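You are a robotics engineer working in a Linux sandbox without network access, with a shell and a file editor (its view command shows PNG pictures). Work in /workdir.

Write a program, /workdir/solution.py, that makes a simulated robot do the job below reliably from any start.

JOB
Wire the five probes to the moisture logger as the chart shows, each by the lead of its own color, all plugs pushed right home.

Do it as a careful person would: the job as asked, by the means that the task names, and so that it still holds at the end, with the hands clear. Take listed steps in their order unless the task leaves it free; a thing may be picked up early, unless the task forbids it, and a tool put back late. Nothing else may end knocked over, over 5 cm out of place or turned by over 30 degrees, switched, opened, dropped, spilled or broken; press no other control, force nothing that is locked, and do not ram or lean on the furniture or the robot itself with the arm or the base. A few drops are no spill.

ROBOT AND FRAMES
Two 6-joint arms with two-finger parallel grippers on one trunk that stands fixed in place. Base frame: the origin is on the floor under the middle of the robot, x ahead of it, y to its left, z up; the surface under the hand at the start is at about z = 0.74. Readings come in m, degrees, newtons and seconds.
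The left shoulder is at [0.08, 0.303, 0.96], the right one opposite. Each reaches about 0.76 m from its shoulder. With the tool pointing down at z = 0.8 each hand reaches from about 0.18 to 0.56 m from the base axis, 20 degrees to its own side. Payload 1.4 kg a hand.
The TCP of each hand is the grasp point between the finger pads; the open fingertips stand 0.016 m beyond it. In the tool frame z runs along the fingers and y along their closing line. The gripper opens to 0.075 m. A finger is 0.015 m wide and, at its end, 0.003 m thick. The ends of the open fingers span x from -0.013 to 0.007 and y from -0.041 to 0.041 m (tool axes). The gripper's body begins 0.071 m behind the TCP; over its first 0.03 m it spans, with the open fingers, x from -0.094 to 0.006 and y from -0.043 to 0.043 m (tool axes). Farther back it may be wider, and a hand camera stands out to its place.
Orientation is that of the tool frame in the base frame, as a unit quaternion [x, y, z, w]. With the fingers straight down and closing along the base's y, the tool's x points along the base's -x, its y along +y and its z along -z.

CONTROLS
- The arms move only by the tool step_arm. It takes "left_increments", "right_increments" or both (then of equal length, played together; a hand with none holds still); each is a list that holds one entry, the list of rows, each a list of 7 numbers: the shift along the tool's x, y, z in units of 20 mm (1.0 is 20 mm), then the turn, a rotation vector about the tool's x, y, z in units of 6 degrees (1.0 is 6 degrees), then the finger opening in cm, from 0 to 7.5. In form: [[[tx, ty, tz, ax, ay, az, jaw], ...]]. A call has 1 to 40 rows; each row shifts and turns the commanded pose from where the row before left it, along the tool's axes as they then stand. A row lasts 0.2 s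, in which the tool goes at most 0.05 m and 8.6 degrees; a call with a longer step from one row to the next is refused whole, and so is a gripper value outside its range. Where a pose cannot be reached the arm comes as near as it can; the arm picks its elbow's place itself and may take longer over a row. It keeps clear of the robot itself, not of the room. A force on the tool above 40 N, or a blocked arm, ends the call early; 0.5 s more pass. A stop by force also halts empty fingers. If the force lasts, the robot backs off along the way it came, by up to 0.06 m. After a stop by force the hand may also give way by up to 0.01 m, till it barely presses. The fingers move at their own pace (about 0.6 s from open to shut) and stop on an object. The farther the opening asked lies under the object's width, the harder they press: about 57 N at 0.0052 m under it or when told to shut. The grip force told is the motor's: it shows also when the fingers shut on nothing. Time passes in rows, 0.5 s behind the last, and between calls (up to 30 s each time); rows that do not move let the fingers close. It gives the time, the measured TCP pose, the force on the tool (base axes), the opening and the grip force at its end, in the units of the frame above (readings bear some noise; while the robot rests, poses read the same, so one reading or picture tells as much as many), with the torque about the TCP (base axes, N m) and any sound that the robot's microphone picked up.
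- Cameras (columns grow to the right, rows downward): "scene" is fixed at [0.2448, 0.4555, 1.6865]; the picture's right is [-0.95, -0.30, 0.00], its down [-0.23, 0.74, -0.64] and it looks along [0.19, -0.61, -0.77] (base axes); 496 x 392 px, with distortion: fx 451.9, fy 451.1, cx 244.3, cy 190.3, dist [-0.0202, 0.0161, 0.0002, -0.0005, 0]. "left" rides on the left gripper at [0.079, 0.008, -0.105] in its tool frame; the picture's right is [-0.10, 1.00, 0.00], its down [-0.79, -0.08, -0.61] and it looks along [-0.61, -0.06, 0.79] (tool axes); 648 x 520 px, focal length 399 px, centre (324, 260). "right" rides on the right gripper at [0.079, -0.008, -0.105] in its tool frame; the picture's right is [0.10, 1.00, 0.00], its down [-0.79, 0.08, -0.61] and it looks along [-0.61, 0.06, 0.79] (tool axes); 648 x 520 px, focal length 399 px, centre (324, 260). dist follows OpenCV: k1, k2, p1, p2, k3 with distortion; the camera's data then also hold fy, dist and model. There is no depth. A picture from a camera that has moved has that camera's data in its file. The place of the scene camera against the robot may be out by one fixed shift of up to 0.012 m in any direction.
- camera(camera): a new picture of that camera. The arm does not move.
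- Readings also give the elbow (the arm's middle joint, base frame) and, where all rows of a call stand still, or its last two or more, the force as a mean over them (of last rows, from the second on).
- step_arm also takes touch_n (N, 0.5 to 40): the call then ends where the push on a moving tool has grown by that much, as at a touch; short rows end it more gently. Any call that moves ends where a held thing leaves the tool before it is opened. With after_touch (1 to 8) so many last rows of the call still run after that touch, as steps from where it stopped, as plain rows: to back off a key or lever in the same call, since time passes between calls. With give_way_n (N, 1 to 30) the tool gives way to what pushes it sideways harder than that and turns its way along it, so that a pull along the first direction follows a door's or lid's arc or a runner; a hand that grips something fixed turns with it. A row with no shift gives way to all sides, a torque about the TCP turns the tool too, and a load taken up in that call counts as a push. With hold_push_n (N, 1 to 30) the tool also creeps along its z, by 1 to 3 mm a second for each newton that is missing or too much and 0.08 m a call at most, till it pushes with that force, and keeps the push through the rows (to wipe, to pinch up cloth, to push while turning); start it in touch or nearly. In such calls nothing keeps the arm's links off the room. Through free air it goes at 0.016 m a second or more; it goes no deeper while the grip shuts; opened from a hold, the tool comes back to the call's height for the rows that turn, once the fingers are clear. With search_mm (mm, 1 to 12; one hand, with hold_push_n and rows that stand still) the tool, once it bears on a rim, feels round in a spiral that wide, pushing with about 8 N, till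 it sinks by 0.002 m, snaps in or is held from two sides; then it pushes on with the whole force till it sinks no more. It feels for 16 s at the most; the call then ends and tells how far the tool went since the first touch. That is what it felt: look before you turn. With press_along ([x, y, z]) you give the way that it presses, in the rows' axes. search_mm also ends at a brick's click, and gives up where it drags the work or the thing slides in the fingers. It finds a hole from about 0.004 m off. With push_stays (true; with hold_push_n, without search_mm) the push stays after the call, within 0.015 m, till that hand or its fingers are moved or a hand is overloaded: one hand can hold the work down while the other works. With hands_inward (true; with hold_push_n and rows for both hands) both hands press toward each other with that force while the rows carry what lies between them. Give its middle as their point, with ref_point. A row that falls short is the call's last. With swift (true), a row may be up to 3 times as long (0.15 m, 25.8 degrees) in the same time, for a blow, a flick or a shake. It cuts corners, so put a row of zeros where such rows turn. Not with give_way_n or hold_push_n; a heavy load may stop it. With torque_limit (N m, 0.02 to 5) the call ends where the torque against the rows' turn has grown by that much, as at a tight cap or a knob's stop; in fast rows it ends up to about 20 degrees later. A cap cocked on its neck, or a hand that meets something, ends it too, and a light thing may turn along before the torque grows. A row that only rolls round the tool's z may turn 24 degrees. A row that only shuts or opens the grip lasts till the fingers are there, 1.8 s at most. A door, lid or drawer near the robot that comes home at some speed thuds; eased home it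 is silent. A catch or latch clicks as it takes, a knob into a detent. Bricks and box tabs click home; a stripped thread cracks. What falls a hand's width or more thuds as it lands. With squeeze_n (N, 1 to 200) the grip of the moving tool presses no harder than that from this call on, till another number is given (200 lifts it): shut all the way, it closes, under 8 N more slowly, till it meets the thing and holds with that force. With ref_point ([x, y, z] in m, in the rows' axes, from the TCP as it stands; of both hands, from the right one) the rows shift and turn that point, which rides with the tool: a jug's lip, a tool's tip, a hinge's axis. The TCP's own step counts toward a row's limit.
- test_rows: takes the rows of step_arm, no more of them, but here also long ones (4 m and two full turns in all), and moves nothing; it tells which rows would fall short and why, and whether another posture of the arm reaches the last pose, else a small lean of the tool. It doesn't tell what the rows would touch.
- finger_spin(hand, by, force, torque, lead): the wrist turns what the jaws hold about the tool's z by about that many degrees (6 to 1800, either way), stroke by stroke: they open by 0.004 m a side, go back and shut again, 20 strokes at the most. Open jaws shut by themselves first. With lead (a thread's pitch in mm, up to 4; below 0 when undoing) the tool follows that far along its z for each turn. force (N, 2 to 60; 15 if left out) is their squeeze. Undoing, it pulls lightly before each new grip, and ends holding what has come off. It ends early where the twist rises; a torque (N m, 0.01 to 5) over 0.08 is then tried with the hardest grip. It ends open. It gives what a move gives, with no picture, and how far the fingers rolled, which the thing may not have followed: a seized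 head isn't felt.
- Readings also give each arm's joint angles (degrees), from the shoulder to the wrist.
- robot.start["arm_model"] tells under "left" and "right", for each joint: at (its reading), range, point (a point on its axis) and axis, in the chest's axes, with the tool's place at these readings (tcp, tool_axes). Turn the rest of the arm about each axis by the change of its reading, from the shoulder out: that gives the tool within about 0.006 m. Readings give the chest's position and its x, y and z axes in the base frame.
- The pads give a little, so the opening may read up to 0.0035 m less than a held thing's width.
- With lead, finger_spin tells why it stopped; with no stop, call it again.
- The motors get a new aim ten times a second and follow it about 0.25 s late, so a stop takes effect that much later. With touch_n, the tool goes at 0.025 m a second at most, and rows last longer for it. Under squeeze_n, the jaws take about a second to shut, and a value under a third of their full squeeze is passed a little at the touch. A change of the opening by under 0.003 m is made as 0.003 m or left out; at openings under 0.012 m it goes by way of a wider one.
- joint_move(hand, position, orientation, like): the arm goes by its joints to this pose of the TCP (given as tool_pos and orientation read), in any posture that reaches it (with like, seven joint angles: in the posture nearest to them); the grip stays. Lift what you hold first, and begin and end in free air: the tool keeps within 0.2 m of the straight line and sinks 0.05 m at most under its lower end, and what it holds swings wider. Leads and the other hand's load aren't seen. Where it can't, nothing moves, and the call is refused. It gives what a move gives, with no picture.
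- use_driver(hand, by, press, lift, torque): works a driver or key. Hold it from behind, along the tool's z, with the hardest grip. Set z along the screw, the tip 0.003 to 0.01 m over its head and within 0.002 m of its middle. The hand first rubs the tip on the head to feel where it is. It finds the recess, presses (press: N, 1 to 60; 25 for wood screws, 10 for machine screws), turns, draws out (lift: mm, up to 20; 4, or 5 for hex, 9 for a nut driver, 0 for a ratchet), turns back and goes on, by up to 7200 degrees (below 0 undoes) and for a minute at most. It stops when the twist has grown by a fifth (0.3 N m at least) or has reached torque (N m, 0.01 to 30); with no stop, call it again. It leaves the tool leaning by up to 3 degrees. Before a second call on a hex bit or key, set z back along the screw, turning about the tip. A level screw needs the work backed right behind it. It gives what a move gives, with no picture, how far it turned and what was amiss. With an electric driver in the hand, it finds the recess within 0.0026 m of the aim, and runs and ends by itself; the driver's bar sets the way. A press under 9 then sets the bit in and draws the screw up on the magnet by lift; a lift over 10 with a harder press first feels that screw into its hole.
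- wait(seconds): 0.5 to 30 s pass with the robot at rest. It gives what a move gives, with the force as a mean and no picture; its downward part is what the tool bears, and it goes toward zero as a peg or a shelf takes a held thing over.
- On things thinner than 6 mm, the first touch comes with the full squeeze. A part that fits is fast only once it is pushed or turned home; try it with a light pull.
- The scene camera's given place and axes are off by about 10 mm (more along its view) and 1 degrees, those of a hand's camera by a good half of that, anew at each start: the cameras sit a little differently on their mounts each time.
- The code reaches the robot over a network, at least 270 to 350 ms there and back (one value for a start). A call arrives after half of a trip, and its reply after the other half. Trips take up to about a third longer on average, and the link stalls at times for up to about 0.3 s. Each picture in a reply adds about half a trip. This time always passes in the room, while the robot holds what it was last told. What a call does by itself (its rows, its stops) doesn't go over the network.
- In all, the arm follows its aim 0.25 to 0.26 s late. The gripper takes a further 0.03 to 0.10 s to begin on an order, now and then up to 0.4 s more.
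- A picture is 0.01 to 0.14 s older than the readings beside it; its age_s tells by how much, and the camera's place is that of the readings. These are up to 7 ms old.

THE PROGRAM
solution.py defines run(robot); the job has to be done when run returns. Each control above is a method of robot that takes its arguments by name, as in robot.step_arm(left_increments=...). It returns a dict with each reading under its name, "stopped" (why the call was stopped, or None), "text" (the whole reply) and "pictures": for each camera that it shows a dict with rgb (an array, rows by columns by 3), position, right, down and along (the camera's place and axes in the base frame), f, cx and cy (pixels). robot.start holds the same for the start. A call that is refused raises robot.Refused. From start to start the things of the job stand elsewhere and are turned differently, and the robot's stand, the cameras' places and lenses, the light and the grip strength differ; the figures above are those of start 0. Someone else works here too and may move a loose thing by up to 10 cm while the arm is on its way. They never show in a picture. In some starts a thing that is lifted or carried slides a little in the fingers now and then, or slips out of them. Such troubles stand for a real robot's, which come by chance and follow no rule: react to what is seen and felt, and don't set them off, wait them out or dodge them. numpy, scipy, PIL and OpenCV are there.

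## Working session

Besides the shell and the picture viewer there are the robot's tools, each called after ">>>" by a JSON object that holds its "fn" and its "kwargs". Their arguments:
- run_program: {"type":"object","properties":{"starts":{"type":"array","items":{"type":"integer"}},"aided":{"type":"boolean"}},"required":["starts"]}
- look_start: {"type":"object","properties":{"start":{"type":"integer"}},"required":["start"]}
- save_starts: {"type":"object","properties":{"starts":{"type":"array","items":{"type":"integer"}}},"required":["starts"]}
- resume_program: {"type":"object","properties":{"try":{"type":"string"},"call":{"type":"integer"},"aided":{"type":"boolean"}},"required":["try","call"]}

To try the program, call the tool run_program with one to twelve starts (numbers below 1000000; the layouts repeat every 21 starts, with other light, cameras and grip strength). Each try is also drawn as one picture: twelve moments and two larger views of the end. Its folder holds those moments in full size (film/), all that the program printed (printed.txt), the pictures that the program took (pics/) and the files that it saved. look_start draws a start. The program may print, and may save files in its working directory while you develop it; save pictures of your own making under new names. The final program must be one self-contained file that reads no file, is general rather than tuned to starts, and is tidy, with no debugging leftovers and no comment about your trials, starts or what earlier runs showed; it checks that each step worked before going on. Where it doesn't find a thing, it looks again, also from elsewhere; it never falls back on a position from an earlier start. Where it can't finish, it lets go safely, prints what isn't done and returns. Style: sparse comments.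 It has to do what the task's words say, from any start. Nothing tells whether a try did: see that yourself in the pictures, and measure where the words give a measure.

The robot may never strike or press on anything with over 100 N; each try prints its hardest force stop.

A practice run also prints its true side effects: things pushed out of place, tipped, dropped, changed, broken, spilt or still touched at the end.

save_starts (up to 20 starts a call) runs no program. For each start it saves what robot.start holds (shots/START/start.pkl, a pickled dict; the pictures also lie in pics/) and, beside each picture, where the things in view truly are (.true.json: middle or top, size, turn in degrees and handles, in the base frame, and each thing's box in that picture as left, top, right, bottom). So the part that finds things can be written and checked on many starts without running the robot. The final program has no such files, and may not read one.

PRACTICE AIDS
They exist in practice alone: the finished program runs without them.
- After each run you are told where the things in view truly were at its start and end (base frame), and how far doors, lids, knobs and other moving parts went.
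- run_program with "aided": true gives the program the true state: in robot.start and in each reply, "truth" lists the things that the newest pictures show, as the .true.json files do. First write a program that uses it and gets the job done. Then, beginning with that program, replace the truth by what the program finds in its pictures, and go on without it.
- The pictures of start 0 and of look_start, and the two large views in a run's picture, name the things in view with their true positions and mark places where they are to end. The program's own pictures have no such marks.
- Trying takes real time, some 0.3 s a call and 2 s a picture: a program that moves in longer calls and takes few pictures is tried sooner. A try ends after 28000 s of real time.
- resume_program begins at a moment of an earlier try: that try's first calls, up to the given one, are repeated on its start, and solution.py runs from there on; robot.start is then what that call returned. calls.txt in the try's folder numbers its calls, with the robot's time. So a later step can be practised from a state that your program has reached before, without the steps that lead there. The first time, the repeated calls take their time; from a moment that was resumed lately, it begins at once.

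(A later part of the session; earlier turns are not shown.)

```bash
cd /workdir && cat src/see.py
```

```text
def find_fingertips(views):
    """The pixels of the open fingertips: what is never table in any of the pictures is finger."""
    warm = np.min([cv2.GaussianBlur(view.warm, (0, 0), 0.8) for view in views], axis=0)
    tips = []
    for left, root in ((150, 130), (370, 470)):
        part = warm[150:300, left:left + 130]
        mask = np.uint8(part > (np.median(part[:15]) + np.median(warm[310:340, root:root + 30])) / 2)
        count, labels, stats, _ = cv2.connectedComponentsWithStats(
            cv2.morphologyEx(mask, cv2.MORPH_OPEN, np.ones((3, 3))))
        if count < 2:
            return None
        v, u = np.nonzero(labels == 1 + stats[1:, 4].argmax())
        tips.append([left + u[v < v.min() + 5].mean(), 150 + v.min()])
    tips = np.array(tips)
    return tips if tips[:, 1].min() > 152 and 180 < norm(tips[0] - tips[1]) < 285 else None


def find_rings(view):
    """The pixels of the middles of the free ports: grey discs on black."""
    points, uv = view.from_above(PORT_Z)
    grey = view.tone.mean(axis=2)
    plan = sample(grey, uv)
    score = cv2.erode(plan * view.shows(points), hoop(6)) - cv2.dilate(plan, hoop(13))
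    found = []
    for centre in points[peaks(cv2.GaussianBlur(score, (0, 0), 1), 0.2, 15)]:
        def outline(x):
            stretch = np.array([[1 + x[2], x[4], 0], [x[4], 1 + x[3], 0], [0, 0, 1]])
            return [centre + flat(x[:3]) + circle(PORT_RADIUS * k) @ stretch for k in (1, 1.01)]

        x, good = fit_outline(view, grey, outline, np.zeros(5), np.array([0.005, 0.005, 0.2, 0.2, 0.1]), (4, 2))
        if good.mean() > 0.75:
            found.append(view.project(centre + flat(x[:3])))
    return np.reshape(found, (-1, 2))


def find_sockets(view):
    """The colour and the pixel of each free socket: an evenly coloured disc with a dark hole."""
    points, uv = view.from_above(SOCKET_Z)
    plan = sample(view.bright, uv)
    low, high = cv2.erode(plan, hoop(6, 10)), cv2.dilate(plan, hoop(6, 10))
    depth = np.maximum(low - cv2.GaussianBlur(plan, (0, 0), 0.8), 0) * (high - low < 0.3) * view.shows(points)
    found = []
    for i, j in zip(*peaks(depth, 0.12, 15)):
        rim = view.project(points[i, j] + circle(0.008, 12))
        colours = [c for c in COLOURS if np.mean(sample(view.shade(c), rim) > 0) > 0.8]
        near = np.s_[max(i - 3, 0):i + 4, max(j - 3, 0):j + 4]
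        if colours:
            found.append((colours[0], np.average(uv[near].reshape(-1, 2), axis=0, weights=depth[near].ravel())))
    return found


def row_of_ports(points):
    """Which of the points are five in a row at the ports' pitch, from the robot's left to its right."""
    for first, last in itertools.permutations(points, 2):
        if first[1] > last[1] and abs(norm(last - first) / (4 * PORT_PITCH) - 1) < 0.15:
            gaps = lengths(np.linspace(first, last, 5)[:, None] - points)
            if gaps.min(axis=1).max() < 0.006:
                return gaps.argmin(axis=1)
    return None


def marks_on(view, centre, axis, along, across=(0,)):
    """Pixels of a grid, given in mm along and across rods, as these face the camera."""
    side = np.cross(axis, centre - view.origin)
    side /= lengths(side)[..., None]
    grid = np.array(list(itertools.product(along, across))) / 1000
    return view.project(centre[..., None, :] + grid[:, :1] * axis[..., None, :] + grid[:, 1:] * side[..., None, :])


def plug_likeness(view, colour, centre, axis):
    """How well the body of a plug at each of these poses fills a patch of its colour: up to 2."""
    tint = view.tint(colour)
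    core = marks_on(view, centre, axis, (-10, -5, 0, 5, 10))
    full = np.maximum(sample(tint, core).mean(axis=-1, keepdims=True), 0.6)

    def share(along, across):
        return np.clip(3 * sample(tint, marks_on(view, centre, axis, along, across)) / full - 1, 0, 1).mean(axis=-1)

    body = share((-12, -6, 0, 6, 12), (-4.5, 0, 4.5)) * np.minimum(
        1.6 * np.mean(sample(view.shade(colour), core) > 0, axis=-1), 1)
    return body + 0.5 * (1 - share((-10, 0, 10), (-9, 9))) + 0.5 * (1 - share((-19, 19), (-5, 5)))


def cylinder_outline(view, centre, axis, radius, half, ends=(-1, 1)):
    sight = centre - view.origin
    across = unit(np.cross(axis, sight))
    bulge = np.cross(axis, across) * np.sign(sight @ axis)
    edge = [(centre + s * half * axis + k * radius * across, k * across)
            for s in np.linspace(-0.85, 0.85, 8) for k in (-1, 1)]
    edge += [(centre + k * half * axis + radius * (np.cos(a) * across + k * np.sin(a) * bulge), k * axis)
             for a in np.radians(np.linspace(40, 140, 8)) for k in ends]
    points, outward = np.array(edge).transpose(1, 0, 2)
    return points, points + 1e-4 * outward


def find_plugs(view, colour, bench, z=TABLE + PLUG_RADIUS):
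    """The middle, the heading of the pin and the score of each plug that lies level at that height."""
    tint = view.tint(colour)
    width = cv2.distanceTransform(np.uint8((view.shade(colour) > -0.05) & (tint > 0.45)), cv2.DIST_L2, 5)
    v, u = peaks(width * view.free, 2, 3)
    points = view.on_plane(np.column_stack([u, v]), z)
    depth = (points - view.origin) @ view.axes[:, 2]
    radius = width[v, u] * depth / view.focal
    points = points[(radius > 0.0036) & (radius < 0.016) & (depth < 0.5) & bench.in_sight(view, points)][:1500]
    axes = circle(1.0, 36)
    centres = points[:, None, None] + np.array([-0.005, 0, 0.005])[:, None, None] * axes
    centres, axes = centres.reshape(-1, 3), np.broadcast_to(axes, centres.shape).reshape(-1, 3)
    score = plug_likeness(view, colour, centres, axes)
    centres, axes, score = centres[score > 1.5], axes[score > 1.5], score[score > 1.5]
    relief, body, pin = (sample(view.bright, marks_on(view, centres, axes, along))
                         for along in ((-22, -20, -18), (-5, 0, 5), (20, 22, 24)))
    score += 0.5 * np.clip((np.minimum(body.mean(axis=1), pin.mean(axis=1)) - relief.min(axis=1)) / 0.8, 0, 1)
    if colour == "white":
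        score -= np.maximum(0.4 - sample(view.table, marks_on(view, centres, axes, (-15, 0, 15), (-13, 13))).mean(axis=1), 0)
    found = []
    while len(score) and score.max() > 2.2 and len(found) < 4:
        centre, axis = centres[score.argmax()], axes[score.argmax()]

        def plug(x):
            return centre + flat(x[:3]) + x[3] * (view.origin - centre) / (view.origin - centre)[2], turn(UP * x[2]) @ axis

        x, good = fit_outline(view, np.clip(tint, 0.1, 0.9),
                              lambda x: cylinder_outline(view, *plug(x), PLUG_RADIUS, PLUG_HALF),
                              np.zeros(4), np.array([0.003, 0.003, 0.15, 0.006]), (5, 3, 2))
        if good.mean() > 0.36 and view.shows(centre + np.outer([-0.022, 0, 0.022], axis)).all():
            found.append((centre + flat(x[:3]), plug(x)[1], score.max(), good.mean()))
        offset = centres - centre
        score[(abs(offset @ axis) < 0.028) & (abs(offset @ np.cross(UP, axis)) < 0.01)] = 0
    return found


def find_cord(view, colour, bench):
    """Rows of: a point of a cord on the table, its direction there, and the width of bare table on both sides."""
    tint = view.tint(colour)
    v, u = np.nonzero((view.shade(colour) > -0.05) & (tint > 0.4) & view.free)
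    points = view.on_plane(np.column_stack([u, v]), TABLE + 0.002)
    order = np.argsort(-tint[v, u])
    points = points[order][np.unique(np.rint(points[order] / 0.004), axis=0, return_index=True)[1]]
    points = points[((points - view.origin) @ view.axes[:, 2] < 0.5) & bench.in_sight(view, points)]
    centres, axes = np.broadcast_arrays(points[:, None], circle(1.0, 36)[:18])
    line = sample(tint, marks_on(view, centres, axes, (-8, -4, 0, 4, 8))).mean(axis=-1)
    line -= np.maximum(sample(tint, marks_on(view, centres, axes, (-4, 0, 4), (-5, 5))), 0).mean(axis=-1)
    axes = axes[np.arange(len(points)), line.argmax(axis=1)]
    steps = np.arange(7, 24, 2)
    bare = sample(view.table, marks_on(view, points, axes, (-5, 5), np.r_[steps, -steps])) > 0.5
    room = 0.005 + 0.002 * np.cumprod(bare.reshape(len(points), 4, len(steps)).all(axis=1), axis=1).sum(axis=1)
    keep = (line.max(axis=1) > 0.35) & (room > 0.008)
    return np.column_stack([points, axes, room])[keep]


def merge_plugs(views, colour, bench):
    """The plugs that these pictures agree on, the surest first."""
    seen = [(centre, axis, (score - 2.1) * (0.3 + edges) * (unit(view.origin - centre)[2] / norm(view.origin - centre)) ** 2)
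            for view in views for centre, axis, score, edges in find_plugs(view, colour, bench)]
    centres, axes, weights = (np.array(part) for part in zip(*seen)) if seen else np.zeros((3, 0))
    plugs = []
    while weights.any() and len(plugs) < 2:
        close = lengths(centres[:, None] - centres) < 0.012
        group = close[(close @ weights).argmax()]
        best = (weights * group).argmax()
        plugs.append((centres[best], axes[best] * np.sign((weights * group) @ axes @ axes[best])))
        weights[group] = 0
    return plugs


def trace_cord(bench, colour):
    """The points of the cord that hang together with its loose plugs, and the way from each to the nearest tip."""
    plugs, cord = bench.plugs[colour], bench.cords[colour]
    for centre, axis in itertools.chain(*bench.plugs.values()):
        cord = cord[lengths(cord[:, :3] - centre - 0.003 * axis) > 0.03]
    if not plugs:
        return cord[:0], np.zeros(0)
    nodes = np.vstack([centre - 0.024 * axis for centre, axis in plugs] + [cord[:, :3]])
    gaps = lengths(nodes[:, None] - nodes)
    way = dijkstra(np.where(gaps < 0.025, gaps, 0), indices=range(len(plugs)), min_only=True)[len(plugs):]
    return cord[way < 0.45], way[way < 0.45] + 0.052


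def read_chart(view):
    """The index of each colour's port. The rows run from port 1 down to port 5, each led by a disc of its colour."""
    coloured, discs = [colour for colour in COLOURS if colour != "white"], []
    for colour in coloured:
        width = cv2.distanceTransform(np.uint8((view.shade(colour) > 0) & view.free), cv2.DIST_L2, 5)
        v, u = peaks(cv2.GaussianBlur(width, (0, 0), 1.5), 5, 15)
        discs.append(sorted(zip(u, v, width[v, u]), key=lambda disc: -disc[2])[:5])
    best = -np.inf, None
    for choice in map(np.array, itertools.product(*discs)):
        rays, radius = view.rays(choice[:, :2]), choice[:, 2].mean()
        order = np.argsort(-rays[:, 2] / lengths(rays))
        for gap in range(5) if choice[:, 2].min() > 0.75 * radius else ():
            rows = np.delete(np.arange(5), gap)
            step, first = np.polyfit(rows, choice[order, :2], 1)
            if lengths(first + np.outer(rows, step) - choice[order, :2]).max() < 0.3 * radius < norm(step) / 7 < radius / 2:
                white = sample(view.tone.min(axis=2), first + gap * step + circle(0.5 * radius, 12)[:, :2]).min()
                if white > best[0]:
                    best = white, {"white": gap, **{coloured[k]: int(row) for k, row in zip(order, rows)}}
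    return best[1]


def held_likeness(view, colour, centre, axis):
    """How well the edges of the body, the strain relief and the pin lie on edges of the picture."""
    across = np.cross(axis, centre - view.origin)
    across /= lengths(across)[:, None]
    near = np.cross(axis, across)
    tail_first = np.sum(axis * (centre - view.origin), axis=1) > 0

    def drop(image, inner, outer, angles):
        marks = [(a, r * np.cos(t), r * np.sin(t)) for a, r in (inner, outer) for t in np.radians(angles)]
        values = sample(image, view.project(centre[:, None] + np.array(marks) / 1000 @ np.stack([axis, near, across], axis=1)))
        return values[:, :len(angles)] - values[:, len(angles):]

    def fit(edges):
        return sum(weight * np.tanh(drop(*edge) / scale).mean(axis=1) for *edge, scale, weight in edges)

    tint, light = np.clip(view.tint(colour), 0, 1), np.log(np.exp(view.bright) - 5)
    arc, wide = np.arange(-50, 51, 20), np.arange(-90, 91, 30)
    from_behind = [(tint, (13.5, 6.5), (14.9, 6.5), arc, 0.4, 3), (light, (-13.8, 4.5), (-14.8, 3.6), arc, 0.7, 2),
                   (light, (-24.2, 2.3), (-22.8, 2.6), wide, 0.7, 1.5)]
    from_ahead = [(tint, (13.5, 6.5), (14.9, 6.5), 180 + arc, 0.4, 3), (tint, (-13.5, 6.5), (-14.9, 6.5), arc, 0.4, 2),
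                  (light, (-24.2, 2.3), (-22.8, 2.6), wide, 0.7, 1.5)]
    sides = [(tint, (a, 6), (a, 7), (-90, 90), 0.4, 0.7) for a in (-8, 0, 6, 12)]
    sides += [(light, (a, r + 0.5), (a, r - 0.5), (-90, 90), 0.7, 0.5) for a, r in ((-19, 3.3), (-22.5, 2.8))]
    pin = np.hstack([drop(view.tone, *edge) for edge in (((28, 0), (29.4, 0), (0,)), ((27.2, 1), (28.3, 1.8), (-90, 90)),
                                                         ((25, 1.5), (25, 2.5), (-90, 90)))])
    return np.where(tail_first, fit(from_behind), fit(from_ahead) - 0.5) + fit(sides) + 1.5 * np.tanh(lengths(pin) / 0.4).mean(axis=1)


def find_held(view, colour, least=-10, most=120):
    """The tip and the axis, in the tool's axes, of a plug held between these angles to the fingers, or None."""
    def plugs(x):
        axis = np.column_stack([np.sin(x[:, 0]), 0 * x[:, 0], np.cos(x[:, 0])])
        return PINCH + x[:, 1:2] * axis + x[:, 2:] * [0, 1, 0], axis

    def best(*ranges):
        x = np.array(list(itertools.product(*ranges)))
        centre, axis = plugs(x)
        score = held_likeness(view, colour, view.p + centre @ view.R.T, axis @ view.R.T)
        return x[score > score.max() - 0.02].mean(axis=0), score.max()

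    angles, shifts = np.radians(np.arange(least, most + 1)), np.arange(-0.009, 0.013, 0.0003)
    x, _ = best(angles[::3], shifts[::2], [-0.0006, 0.0006])
    x, _ = best(x[:1], x[1:2], np.linspace(-0.0015, 0.0015, 21))
    x, score = best(angles, shifts, x[2:])
    (centre,), (axis,) = plugs(x[None])
    log('  held', view.n, colour, 'alpha', np.degrees(x[0]).round(1), x[1:3] * 1000, 'score', np.round(score, 1), true_alpha(view, colour))
    return (centre + (PLUG_HALF + PIN_LENGTH) * axis, axis) if score > 6.7 else None


def angle_of(plug):
    return np.degrees(np.arctan2(plug[1][0], plug[1][2]))


def level_grid(centre, yaw, half, cell):
    a, b = np.meshgrid(*(np.arange(-round(h / cell), round(h / cell) + 1) * cell for h in half), indexing="ij")
    return centre + a[..., None] * heading(yaw) + b[..., None] * heading(yaw + 90)


def pattern(view, points, window=True):
    """The fine detail that a picture shows on a level grid, and how far each place of it counts."""
    plan = sample(view.tone, view.project(points))
    seen = cv2.GaussianBlur(np.float32(cv2.erode(np.uint8(view.shows(points)), np.ones((7, 7))) * window), (0, 0), 1.5)
    detail = cv2.GaussianBlur(plan, (0, 0), 1) - cv2.GaussianBlur(plan, (0, 0), 2.5)
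    return detail * (seen / np.hypot(lengths(detail), 0.08))[..., None], seen


def match(wide, patch):
    """How well a pattern fits in a wider one, and by how many cells it then lies off the middle."""
    def product(a, b):
        return cv2.matchTemplate(np.float32(a), np.float32(b), cv2.TM_CCORR)

    energy = np.sum(patch[0] ** 2, axis=2)
    shared = product(wide[1] ** 2, energy) + 0.1 * energy.sum()
    score = product(wide[0], patch[0]) / np.sqrt(shared * (abs(product(np.sum(wide[0] ** 2, axis=2), patch[1] ** 2)) + 0.1 * shared))
    i, j = np.add(np.unravel_index(score[1:-1, 1:-1].argmax(), np.subtract(score.shape, 2)), 1)
    fine = [np.clip((c - a) / max(4 * b - 2 * a - 2 * c, 1e-9), -1, 1) for a, b, c in (score[i - 1:i + 2, j], score[i, j - 1:j + 2])]
    return score[i, j], np.array([i, j]) + fine - np.array(score.shape) // 2


def find_hole(view, guess, reach):
    """The middle of the dark spot nearest to the guess, on the guess's level, or None."""
    points = level_grid(guess, 0, (reach + 0.004,) * 2, 0.0003)
    plan = cv2.GaussianBlur(sample(view.bright, view.project(points)), (0, 0), 1)
    seen = cv2.erode(np.uint8(view.shows(points)), hoop(9)) * (lengths(points - guess) < reach)
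    depth = (cv2.erode(plan, hoop(9)) - cv2.dilate(plan, hoop(1, 3))) * seen
    if depth.max() < 0.25:
        return None
    near = lengths(points - points[np.unravel_index(depth.argmax(), depth.shape)]) < 0.0028
    dark = np.maximum(np.median(plan[near]) / 2 + plan[near].min() / 2 + 0.1 - plan[near], 0)
    return np.average(points[near], axis=0, weights=dark)
```

```bash
cd /workdir && cat src/bench.py src/plan.py
```

```text
def outside(a, b):
    return np.hypot(np.maximum(a, 0), np.maximum(b, 0)) + np.minimum(np.maximum(a, b), 0)


class Bench:
    """Where the logger and the probes stand, and which plugs are in."""

    def __init__(self):
        self.logger = None
        self.sockets = {}
        self.block_yaw = 0.0
        self.wiring = {}
        self.seated = set()
        self.tried = []
        self.plugs = {colour: [] for colour in COLOURS}
        self.cords = {colour: np.zeros((0, 7)) for colour in COLOURS}
        self.ground = self.chart = self.lid_pattern = None

    def ports(self, logger=None):
        x, y, yaw = self.logger if logger is None else logger
        return np.array([x, y, PORT_Z]) + np.outer(np.arange(-2, 3) * PORT_PITCH, [np.cos(yaw), np.sin(yaw), 0])

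    def set_ports(self, points):
        along = points[-1] - points[0]
        self.logger = np.r_[points.mean(axis=0)[:2], np.arctan2(along[1], along[0])]

    def boxes(self):
        """The logger and the wood block: middle, long axis, half length, half width, top."""
        along = heading(np.degrees(self.logger[2]))
        boxes = [(flat(self.logger) - PORT_SETBACK * np.cross(UP, along), along, 0.12, 0.0425, PORT_Z)]
        if "green" in self.sockets:
            boxes.append((flat(self.sockets["green"]), heading(self.block_yaw), 0.07, 0.0475, PROBE_TOP))
        return boxes

    def lid(self, skew=0, margin=0):
        half = 0.126 + margin, 0.048 + margin
        return level_grid(at_height(self.logger, PORT_Z), np.degrees(self.logger[2]) + skew, half, 0.001)

    def posts(self):
        """All that is round: middle, radius, top."""
        posts = [(hole, 0.008, hole[2] + 0.042) for hole in (self.hole(*key) for key in self.seated)]
        for colour, socket in self.sockets.items():
            posts.append((socket, SOCKET_RADIUS, SOCKET_Z))
            if colour == "white":
                posts += [(socket, 0.029, PROBE_TOP), (socket, 0.052, TABLE + 0.008)]
            elif colour != "green":
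                posts.append((socket, 0.05, PROBE_TOP))
        return posts

    def hole(self, colour, end):
        return self.sockets[colour] if end == "probe" else self.ports()[self.wiring[colour]]

    def anchor(self, colour):
        """The top of the one plug of this lead that is in, or None."""
        return next((self.hole(*key) + 0.04 * UP for key in self.seated if key[0] == colour), None)

    def tug(self, colour, others, place):
        """The cost of what bringing one plug to that place does to the other, which is in or lies on the table."""
        anchor = self.anchor(colour)
        if anchor is not None or not others:
            span = 0 if anchor is None else norm(flat(place - anchor))
            return 200 * max(span - 0.3, 0) if span < 0.38 else np.inf
        centre, axis = others[0]
        way = flat(place - centre)
        facing = unit(way) @ axis
        pull = norm(way) - 0.29 + 0.03 * facing
        if pull <= 0:
            return 0
        path = centre + np.outer(np.linspace(0, pull, 6), unit(way))
        room = self.footing(path) - 0.02 - np.linspace(0, 0.25 * pull, 6)
        return (100 + 30 * facing) * pull + 400 * max(-room.min(), 0)

    def tether(self, colour):
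        """The other end of a lead that is being carried, and how far from it the hand is to keep."""
        if self.anchor(colour) is not None:
            return self.anchor(colour), 0.3
        return next(((centre, 0.26) for centre, _ in self.plugs[colour]), None)

    def clearance(self, points, chart=True):
        """The distance of points from the nearest thing on the table."""
        sides = [(lengths((points - middle)[..., :2]) - radius, top) for middle, radius, top in self.posts()]
        for middle, along, long, wide, top in self.boxes():
            a, b = abs((points - middle) @ along) - long, abs((points - middle) @ np.cross(UP, along)) - wide
            sides.append((outside(a, b), top))
        room = np.min([outside(side, points[..., 2] - top) for side, top in sides], axis=0)
        if chart and self.chart is not None:
            room = np.minimum(room, self.mapped(self.chart, points) + 0.3 * (points[..., 2] - TABLE))
        return room

    def litter_room(self, points, but):
        """The level distance of each set of points from the loose plugs, leaving out the plug at the given place."""
        room = np.ones(len(points))
        for centre, axis in itertools.chain(*self.plugs.values()):
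            offset = points - centre
            gap = outside(abs(offset @ axis) - 0.018, abs(offset @ np.cross(UP, axis)) - PLUG_RADIUS).min(axis=1)
            room = np.where(lengths(but - centre) > 0.006, np.minimum(room, gap), room)
        return room

    def walls(self):
        """Places on upright faces to lever a pin against, the way into the face, and how little they are liked."""
        for k, (middle, along, long, wide, top) in enumerate(self.boxes()):
            across = np.cross(UP, along)
            for normal, depth, side, half in ((along, long, across, wide), (across, wide, along, 0.05)):
                for sign, shift in itertools.product((-1, 1), np.linspace(0.0125 - half, half - 0.0125, 7)):
                    point = middle + sign * depth * normal + shift * side + (top - 0.017) * UP
                    yield point, -sign * normal, 4 * k + 20 * abs(shift)
        for colour, socket in self.sockets.items():
            for angle in range(0, 360, 15) if colour not in ("green", "white") else ():
                yield at_height(socket, PROBE_TOP - 0.017) + 0.05 * heading(angle), -heading(angle), 3

    def in_sight(self, view, points):
        """Whether nothing stands between the camera and points on the table."""
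        rise = (view.origin - points) / (view.origin[2] - points[..., 2:])
        seen = np.min([self.clearance(points + rise * h, False) for h in (0.004, 0.02, 0.035, 0.045, 0.06)], axis=0) > 0
        if self.chart is not None:
            seen &= (self.mapped(self.chart, points) > 0) & (self.mapped(self.ground, points) > -0.03)
        return seen

    @staticmethod
    def mapped(grid, points):
        return sample(grid, (points[..., 1::-1] - MAP_CORNER[::-1]) / MAP_CELL)

    def footing(self, points):
        """How much free table there is round these points."""
        return np.minimum(self.clearance(points), self.mapped(self.ground, points))

    def note(self, view):
        """Bring the cords and the places of the probes and the logger up to date with a picture."""
        for colour, uv in find_sockets(view):
            socket = view.on_plane(uv, SOCKET_Z)
            if (colour, "probe") not in self.seated and norm(socket - view.origin) < 0.4:
                if colour not in self.sockets or 0.01 < norm(socket - self.sockets[colour]) < 0.13:
                    log('  SOCKET MOVED', view.n, colour, socket * 1000)
                    self.sockets[colour] = socket
        self.track_logger(view)
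        for colour, cord in self.cords.items():
            cord = np.vstack([find_cord(view, colour, self), cord[~self.shown(view, cord[:, :3])]])
            self.cords[colour] = cord[np.unique(np.rint(cord[:, :3] / 0.005), axis=0, return_index=True)[1]]

    def shown(self, view, points):
        return view.shows(points) & self.in_sight(view, points) & (lengths(points - view.origin) < 0.42)

    def track_logger(self, view):
        """Find the lid's print in a picture and follow the logger if it has moved. False if it is not found."""
        def fit(skew, reach):
            return (*match(pattern(view, self.lid(skew, reach)), self.lid_pattern), skew)

        if view.shows(self.lid()).mean() < 0.2 or norm(view.origin - self.ports()[2]) > 0.45:
            return False
        score, shift, skew = fit(0, 0.008)
        log('  lid', view.n, round(float(score), 2), shift, 'share', view.shows(self.lid()).mean().round(2))
        if score < 0.44:
            score, shift, skew = max((fit(skew, 0.11) for skew in range(-30, 31, 3)), key=lambda f: f[0] - abs(f[2]) / 300)
            log('  lid wide', round(float(score), 2), shift, skew)
        if score > 0.44 and (skew or norm(shift) > 6):
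            yaw = self.logger[2] + np.radians(skew)
            self.logger = np.r_[self.logger[:2] + (turn(UP * yaw) @ np.r_[shift, 0])[:2] / 1000, yaw]
            log('  LOGGER MOVED', self.logger * 1000)
        return score > 0.44

    def map_table(self, views):
        """Distances to the table's rim and to the foot of the chart, and how the wood block is turned."""
        points = np.dstack(np.meshgrid(*(np.arange(n) * MAP_CELL + c for n, c in zip(MAP_SIZE, MAP_CORNER)),
                                       [TABLE], indexing="ij"))
        bare = np.any([view.shows(points) & (sample(view.table, view.project(points)) > 0.5) for view in views], axis=0)
        disc = cv2.getStructuringElement(cv2.MORPH_ELLIPSE, (9, 9))
        room = self.clearance(points, False)
        top = cv2.morphologyEx(np.uint8(bare | (room < 0.015)), cv2.MORPH_OPEN, np.ones((3, 3)))
        top = cv2.morphologyEx(top, cv2.MORPH_CLOSE, disc)
        behind = points[..., 0] > self.logger[0] + 0.12
        top[behind & (room < 0.06)] = 1
        labels = cv2.connectedComponents(top)[1]
        top = labels == np.median(labels[room < 0])

        def distance(mask):
            inner, outer = (cv2.distanceTransform(np.uint8(m), cv2.DIST_L2, 5) for m in (mask, ~mask))
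            return (inner - outer) * MAP_CELL

        self.ground = distance(top)
        self.chart = distance(top | (points[..., 0] < self.logger[0] + 0.22) | (abs(points[..., 1] - self.logger[1]) > 0.4))
        self.turn_block(views)

    def turn_block(self, views):
        if "green" not in self.sockets:
            return
        rim = np.array([(a * 0.066, b * 0.0435, 0) for a in np.linspace(-1, 1, 13) for b in np.linspace(-1, 1, 9)
                        if max(abs(a), abs(b)) == 1])
        yaws = np.arange(0, 180, 1.5)
        points = at_height(self.sockets["green"], PROBE_TOP) + rim @ turns(UP, np.radians(yaws)).transpose(0, 2, 1)
        misses = sum(np.sum(view.shows(points) & (sample(view.shade("wood"), view.project(points)) < 0), axis=1)
                     for view in views if view.shows(self.sockets["green"]))
        if np.ndim(misses):
            self.block_yaw = yaws[sum(np.roll(misses, k) * (6 - abs(k)) for k in range(-5, 6)).argmin()]

    def guess_sockets(self, sights):
        middle = self.ports()[2]
        for colour in COLOURS:
            points = np.reshape([view.on_plane(uv, SOCKET_Z) for view, _, sockets, _ in sights
                                 for c, uv in sockets if c == colour], (-1, 3))
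            points = points[(lengths(points - middle) < 0.5) & (abs(points[:, 0] - middle[0]) < 0.26)]
            if len(points):
                close = lengths(points[:, None] - points) < 0.04
                self.sockets[colour] = np.median(points[close[close.sum(axis=1).argmax()]], axis=0)

    def calibrate(self, arms, tips, sights, loose):
        """Fit the errors of the arms and cameras together with the places of the ports, sockets and plugs."""
        things = [(c, "socket", socket) for c, socket in self.sockets.items()]
        things += [(c, "plug", centre) for c, plugs in self.plugs.items() for centre, _ in plugs]
        places = np.array([place for _, _, place in things]).reshape(-1, 3)
        marks = []
        for view, rings, sockets, plugs in sights:
            seen = []
            for kind, found, reach in (("socket", sockets, 0.05 if loose else 0.015), ("plug", plugs, 0.02)):
                for colour, uv in found:
                    gaps = [(norm(view.on_plane(uv, place[2]) - place), k) for k, (*name, place) in enumerate(things)
                            if name == [colour, kind]]
                    if gaps and min(gaps)[0] < reach:
                        seen.append((5 + min(gaps)[1], uv))
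            points = view.on_plane(rings, PORT_Z)
            row = row_of_ports(points)
            if row is not None:
                seen += enumerate(rings[row])
            elif not loose:
                gaps = lengths(points[:, None] - self.ports())
                seen += [(gap.argmin(), uv) for gap, uv in zip(gaps, rings) if gap.min() < 0.012]
            if seen:
                marks.append((view, [k for k, _ in seen], np.array([uv for _, uv in seen])))
        errors = np.r_[np.radians([1, 1, 1, 2, 1.5, 3]), [0.01] * 3, np.radians([0.7] * 3), 0.008, 0.004, 0.003]
        spread = np.r_[errors, errors, 0.1, 0.1, 0.3, [0.1] * 2 * len(places)]
        prior = np.r_[np.zeros(30), self.logger, places[:, :2].ravel()]

        @functools.lru_cache(4)
        def cameras(arm, _):
            return {view: arm.eye(*arm.pose(view.q)) for view, _, _ in marks if view.arm is arm}

        def misses(x):
            arms[0].errors, arms[1].errors, self.logger, places[:, :2] = x[:15], x[15:30], x[30:33], x[33:].reshape(-1, 2)
            points, out = np.vstack([self.ports(), places]), [(x - prior) / spread]
            for view, which, uv in marks:
                view.origin, view.axes = cameras(view.arm, view.arm.errors.tobytes())[view]
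                out.append((view.project(points[which]) - uv).ravel())
            for view, uv in tips:
                view.origin, view.axes = view.arm.eye(np.zeros(3), np.eye(3))
                out.append((view.project(FINGERTIPS) - uv).ravel())
            return np.concatenate(out)

        fit = least_squares(misses, np.r_[arms[0].errors, arms[1].errors, prior[30:]], x_scale=spread,
                            loss="soft_l1" if loose else "cauchy", f_scale=2.0, max_nfev=25)
        left = misses(fit.x)[len(prior):]
        self.sockets = dict(zip(self.sockets, places))
        for view, *_ in sights:
            view.place()
        log('calibrated', len(left), np.median(abs(left)).round(2), np.mean(abs(left) > 3).round(2), self.logger * 1000, {c: s[:2] * 1000 for c, s in self.sockets.items()})
        for arm in arms: log(arm.side, np.degrees(arm.errors[:6]), arm.errors[6:9] * 1000, np.degrees(arm.errors[9:12]), arm.errors[12:] * 1000)


def hand_points():
    """Points on the shut fingers, the gripper's body and the camera (tool axes), and the finger each moves with."""
    z, flank, thick = np.array(FINGER[::-1]).T
    points = []
    for h in np.linspace(0.016, -0.054, 8):
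        back = np.interp(h, z, flank)
        points += [(x, sign * np.interp(h, z, thick), h, sign)
                   for x in np.linspace(0.007, back, 2 - int(back / 0.02)) for sign in (-1, 1)]
    points += itertools.product(np.linspace(-0.094, 0.006, 6), np.linspace(-0.05, 0.05, 6), (-0.062, -0.1), [0])
    points += [(x, y, z, 0) for x, z in ((0.03, -0.085), (0.055, -0.088), (0.08, -0.09), (0.1, -0.1), (0.108, -0.125))
               for y in (-0.028, -0.01, 0.01, 0.028)]
    return np.array(points)[:, :3], np.outer(np.array(points)[:, 3], [0, 0.5, 0])


HAND, HAND_OPENS = hand_points()


def hand_at(p, R, opening):
    return p[..., None, :] + (HAND + np.multiply.outer(opening, HAND_OPENS)) @ np.swapaxes(R, -1, -2)


def hand_room(bench, points):
    return np.minimum(bench.clearance(points).min(axis=-1), points[..., HAND[:, 2] < -0.02, 2].min(axis=-1) - TABLE)


def grasp_pose(centre, axis, radius, tilt):
    """The pose that pinches a level rod with the fingertips down on what it lies on."""
    R = np.stack([axis, np.cross(axis, UP), 0 * axis - UP], axis=-1) @ tilt
    corners = np.array([(x, y * (radius + 0.003), 0.016) for x in (-0.004, 0.007) for y in (-1, 1)])
    up = R[..., 2, :]
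    depth = (radius + (up @ corners.T).min(axis=-1)) / up[..., 2]
    return centre - depth[..., None] * R[..., 2], R


def one_rod(centre, axis):
    return centre[None], axis[None], np.zeros(1)


def plan_grasp(arm, bench, rods, radius, angles):
    """The cheapest grasp of one of the rods (middles, axes, costs) at one of the angles (skew, lean, pitch, cost)."""
    centres, axes, costs = (np.repeat(part, len(angles), axis=0) for part in rods)
    tilts = np.tile(Rot.from_euler("ZXY", angles[:, :3], degrees=True).as_matrix(), (len(rods[0]), 1, 1))
    p, R = grasp_pose(centres, axes, radius, tilts)
    above = p - HOVER * R[..., 2]
    margin = np.minimum(arm.margin(p, R), arm.margin(above, R))
    costs = costs + np.tile(angles[:, 3], len(rods[0])) + 0.3 * np.maximum(10 - margin, 0)
    costs += sum(10 * (lengths(centres - centre) < 0.02) for centre in bench.tried)
    order = np.argsort(costs)
    order = order[margin[order] > 2]
    best = Grasp(np.inf)
    for part in np.split(order, np.arange(100, len(order), 100))[:40]:
        if not len(part) or costs[part[0]] > best.cost:
            break
        for spare, penalty in ((0.018, 0), (0.011, 2)):
            opening = 2 * radius + spare + 0.014 * abs(tilts[part, 0, 1])
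            low = hand_at(p[part], R[part], opening)
            room = np.minimum(hand_room(bench, low), hand_room(bench, hand_at(above[part], R[part], opening)))
            room = np.minimum(room, bench.litter_room(low[:, :8], centres[part]) + 0.002)
            total = np.where(room > 0.002, costs[part] + penalty + 600 * np.maximum(0.012 - room, 0), np.inf)
            if total.min() < best.cost:
                k = part[total.argmin()]
                best = Grasp(total.min(), arm, centres[k], axes[k], radius, tilts[k], opening[total.argmin()], angles, k // len(angles))
    return best


def plan_pivot(arm, bench, held, goal, start, tug):
    """The cheapest wall at which a plug, held at that angle to the fingers, can be levered round to the goal."""
    best = np.inf, None
    for point, inward, penalty in bench.walls():
        cost = penalty + 10 * norm(flat(point - start)) + tug(point)
        if cost < best[0]:
            p, R = (np.array(part) for part in zip(*pivot_path(point, inward, held, goal, 0, np.linspace(0, 1, 4))))
            p, R = np.vstack([p, p[:1] - 0.02 * inward, p[-1:] + 0.08 * UP]), R[[0, 1, 2, 3, 0, 3]]
            margin = arm.margin(p, R).min()
            room = hand_room(bench, hand_at(p, R, 0.013)).min() if margin > 3 else 0
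            room = min(room, bench.clearance(point - 0.035 * inward) - 0.012)
            cost += 0.3 * max(10 - margin, 0) + 400 * max(0.008 - room, 0)
            if room > 0.002 and cost < best[0]:
                best = cost, (point, inward)
    return best


def leaning(toward, lean):
    """The camera on that side, the fingers pointing down and away from it."""
    return frame(-UP * np.cos(np.radians(lean)) - toward * np.sin(np.radians(lean)), toward)


def pivot_path(point, inward, held, goal, overlap, stages):
    """Poses that carry the pinch up and toward a wall, round the pin's tip, which stays at that point of it."""
    poses = []
    for u in stages:
        slope = np.radians(30 + 55 * u)
        R = leaning(inward, (held - 60) * (1 - u) + (goal - 10) * u)
        pinch = point + inward * (overlap * min(0.3 + 5 * u, 1) - LEVER * np.cos(slope))
        poses.append((pinch + UP * LEVER * (1.1 * np.sin(slope) - 0.05) - R @ PINCH, R))
    return poses


def plan_seat(arm, bench, hole, plug, trail):
    """The cost and the axes of the best way to hold a plug (tip and axis in the tool's axes) upright over a hole."""
    upright = frame(-UP, unit(arm.base - flat(hole))) @ frame(plug[1], np.array([1.0, 0, 0])).T
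    rolls = np.arange(-100, 101, 10)
    R = turns(UP, np.radians(rolls)) @ upright
    p = hole - R @ plug[0]
    margin = np.minimum(arm.margin(p + 0.04 * UP, R), arm.margin(p - 0.04 * UP, R))
    room = bench.clearance(hand_at(p - PIN_LENGTH * UP, R, 0.024)[:, HAND[:, 2] < -0.02]).min(axis=-1)
    costs = abs(rolls) / 60 + 2 * (1 + R[:, :, 0] @ trail) + 0.3 * np.maximum(15 - margin, 0) + 300 * np.maximum(0.02 - room, 0)
    costs[(margin < 2) | (room < 0.002)] = np.inf
    return costs.min(), R[costs.argmin()]


def held_at(angle):
    """The tip and the axis, in the tool's axes, of a plug that points so many degrees away from the fingers."""
    axis = turn([0, np.radians(angle), 0]) @ UP
    return PINCH + (LEVER - 0.002) * axis, axis


def gripped(grasp):
    return held_at(np.sign(grasp.tilt[0, 0]) * np.degrees(np.arccos(grasp.tilt[0, 2])))


def grasp_angles(skews, leans, pitches, lean_scale, best_pitch=0):
    angles = np.array(list(itertools.product(skews, leans, pitches)), float)
    skew, lean, pitch = angles.T
    return np.column_stack([angles, (5 + abs(lean) / 2) * abs(np.sin(np.radians(skew))) + (lean / lean_scale) ** 2 + abs(pitch - best_pitch) / 15])


ANY_SKEW = (0, 20, -20, 40, -40, 180, 160, -160, 140, -140)
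CORD_ANGLES = grasp_angles(ANY_SKEW, (0, 8, -8, 15, -15), (0, 12, -12, 24, -24, -36, -44), 8)
PLUG_ANGLES = grasp_angles(ANY_SKEW, (0, 8, -8, 16, -16, 24, -24, 31, -31), (0, 12, -12, 24, -24, -33, -41, 31), 12)
PIN_FIRST_ANGLES = grasp_angles((0, 12, -12, 25, -25), (0, 6, -6, 12, -12), (-15, -8, 0, 8, 15, 22), 6, 12)


def hanging_pose(arm, p, toward):
    """The pose at p with the camera on that side that leans away from the base no more than it must."""
    R = np.array([arm.upright(p, toward, lean) for lean in range(0, 86, 5)])
    return p, R[np.minimum(arm.margin(p, R), 8).argmax()]


def spots(bench, colour, length, skews, litter=()):
    """Places beside the logger for plugs to lie pin first: the costs, the foremost tips and the ways out."""
    middle, along = bench.boxes()[0][:2]
    port, probe = (bench.hole(colour, end) for end in ENDS)
    cords = np.vstack([cord[:, :3] for c, cord in bench.cords.items() if c != colour] + [UP])
    plugs = [plug for c in COLOURS if c != colour for plug in bench.plugs[c]] + list(litter)
    plugs = np.vstack([centre + np.outer([-0.02, 0, 0.02], axis) for centre, axis in plugs] + [UP])
    sign, gap, shift, skew = np.array(list(itertools.product(
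        (-1, 1), (0.05, 0.08, 0.12, 0.17, 0.23), np.linspace(-0.06, 0.06, 9), skews))).T[..., None]
    outs = sign * (turns(UP, np.radians(skew[:, 0])) @ along)
    tips = middle + sign * (0.12 + gap) * along + shift * np.cross(UP, along) + TABLE * UP
    beds = tips[:, None] + np.linspace(0.015, length, 5)[:, None] * outs[:, None]
    tails = beds[:, -1:] + np.array([[0.04], [0.08], [0.12]]) * outs[:, None]
    costs = abs(skew[:, 0]) / 30 + 30 * lengths(flat(tips - port)) + 15 * lengths(flat(tips - probe))
    for weight, room, wanted in ((300, bench.footing(beds), 0.06), (50, bench.footing(tails), 0.03),
                                 (200, KDTree(cords).query(beds)[0], 0.035), (400, KDTree(plugs).query(beds)[0], 0.05)):
        costs += weight * np.maximum(wanted - room.min(axis=1), 0)
    return costs, tips, outs


def plan_lay(arm, bench, colour, short, long, side):
    """The cost and the hand's poses for laying out a lead that hangs in two strands, the short one on that side."""
    anchor = bench.anchor(colour)
    for cost, tip, out in sorted(zip(*spots(bench, colour, long - short + 0.05, (-20, 0, 20))), key=lambda spot: spot[0]):
        toward = np.cross(UP, out) * -np.sign(np.cross(UP, out)[0])
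        step = 0.015 * side * toward
        corners = [tip - step + (long + 0.13) * UP, tip - step - 0.02 * out + (long + 0.01) * UP,
                   tip + step + (long - short) * out + short * UP, tip + step + (long + 0.005) * out + 0.02 * UP]
        if anchor is None or lengths(corners - anchor).max() < LEAD_LENGTH - short - 0.08:
            poses = [hanging_pose(arm, p, toward) for p in corners]
            if min(arm.margin(*pose) for pose in poses) > 3 and hand_room(bench, hand_at(*poses[-1], 0.02)) > 0.003:
                return cost, poses
    return np.inf, None


def pick_costs(arm, tips, outs):
    """How awkward it is for an arm to pick up plugs that lie like this with the camera on the pin's side."""
    tilts = Rot.from_euler("ZY", [(skew, 10) for skew in (0, 20, -20)], degrees=True).as_matrix()
    margins = [arm.margin(*grasp_pose(tips + LEVER * outs + PLUG_RADIUS * UP, -outs, PLUG_RADIUS, tilt)) for tilt in tilts]
    return np.clip(0.6 * (20 - np.max(margins, axis=0)), 0, 20)


def plan_place(arm, bench, colour, plug, others, seats):
    """The cost and the pose for putting a held plug down beside the logger, and how it will lie there.

    seats tells for each arm how awkward the plug's hole is.
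    """
    costs, tips, outs = spots(bench, colour, 0.05, range(-75, 76, 25), others)
    costs += np.min([min(cost, 30) + pick_costs(picker, tips, outs) for picker, cost in seats.items()], axis=0)
    best = np.inf, None, None
    for cost, tip, out in sorted(zip(costs, tips, outs), key=lambda spot: spot[0]):
        if cost > best[0]:
            break
        cost += bench.tug(colour, others, tip + 0.05 * out)
        if cost < best[0]:
            p, R = hanging_pose(arm, tip + LEVER * out + 0.02 * UP, -out * np.sign(plug[1][0]))
            ends = np.array([plug[0], plug[0] - 0.014 * plug[1], plug[0] - 0.045 * plug[1], [0, 0, 0.016]]) @ R[2]
            p[2] = TABLE - np.min(ends - [0, 0.005, 0.005, 0.001])
            cost += 30 * (1 + R[2, 2])
            if (cost < best[0] and arm.margin(np.array([p, p + 0.1 * UP + 0.03 * out]), R).min() > 2
                    and hand_room(bench, hand_at(p, R, 0.024)) > 0.004):
                best = cost, (p, R), (tip + 0.028 * out + PLUG_RADIUS * UP, -out)
    return best
```

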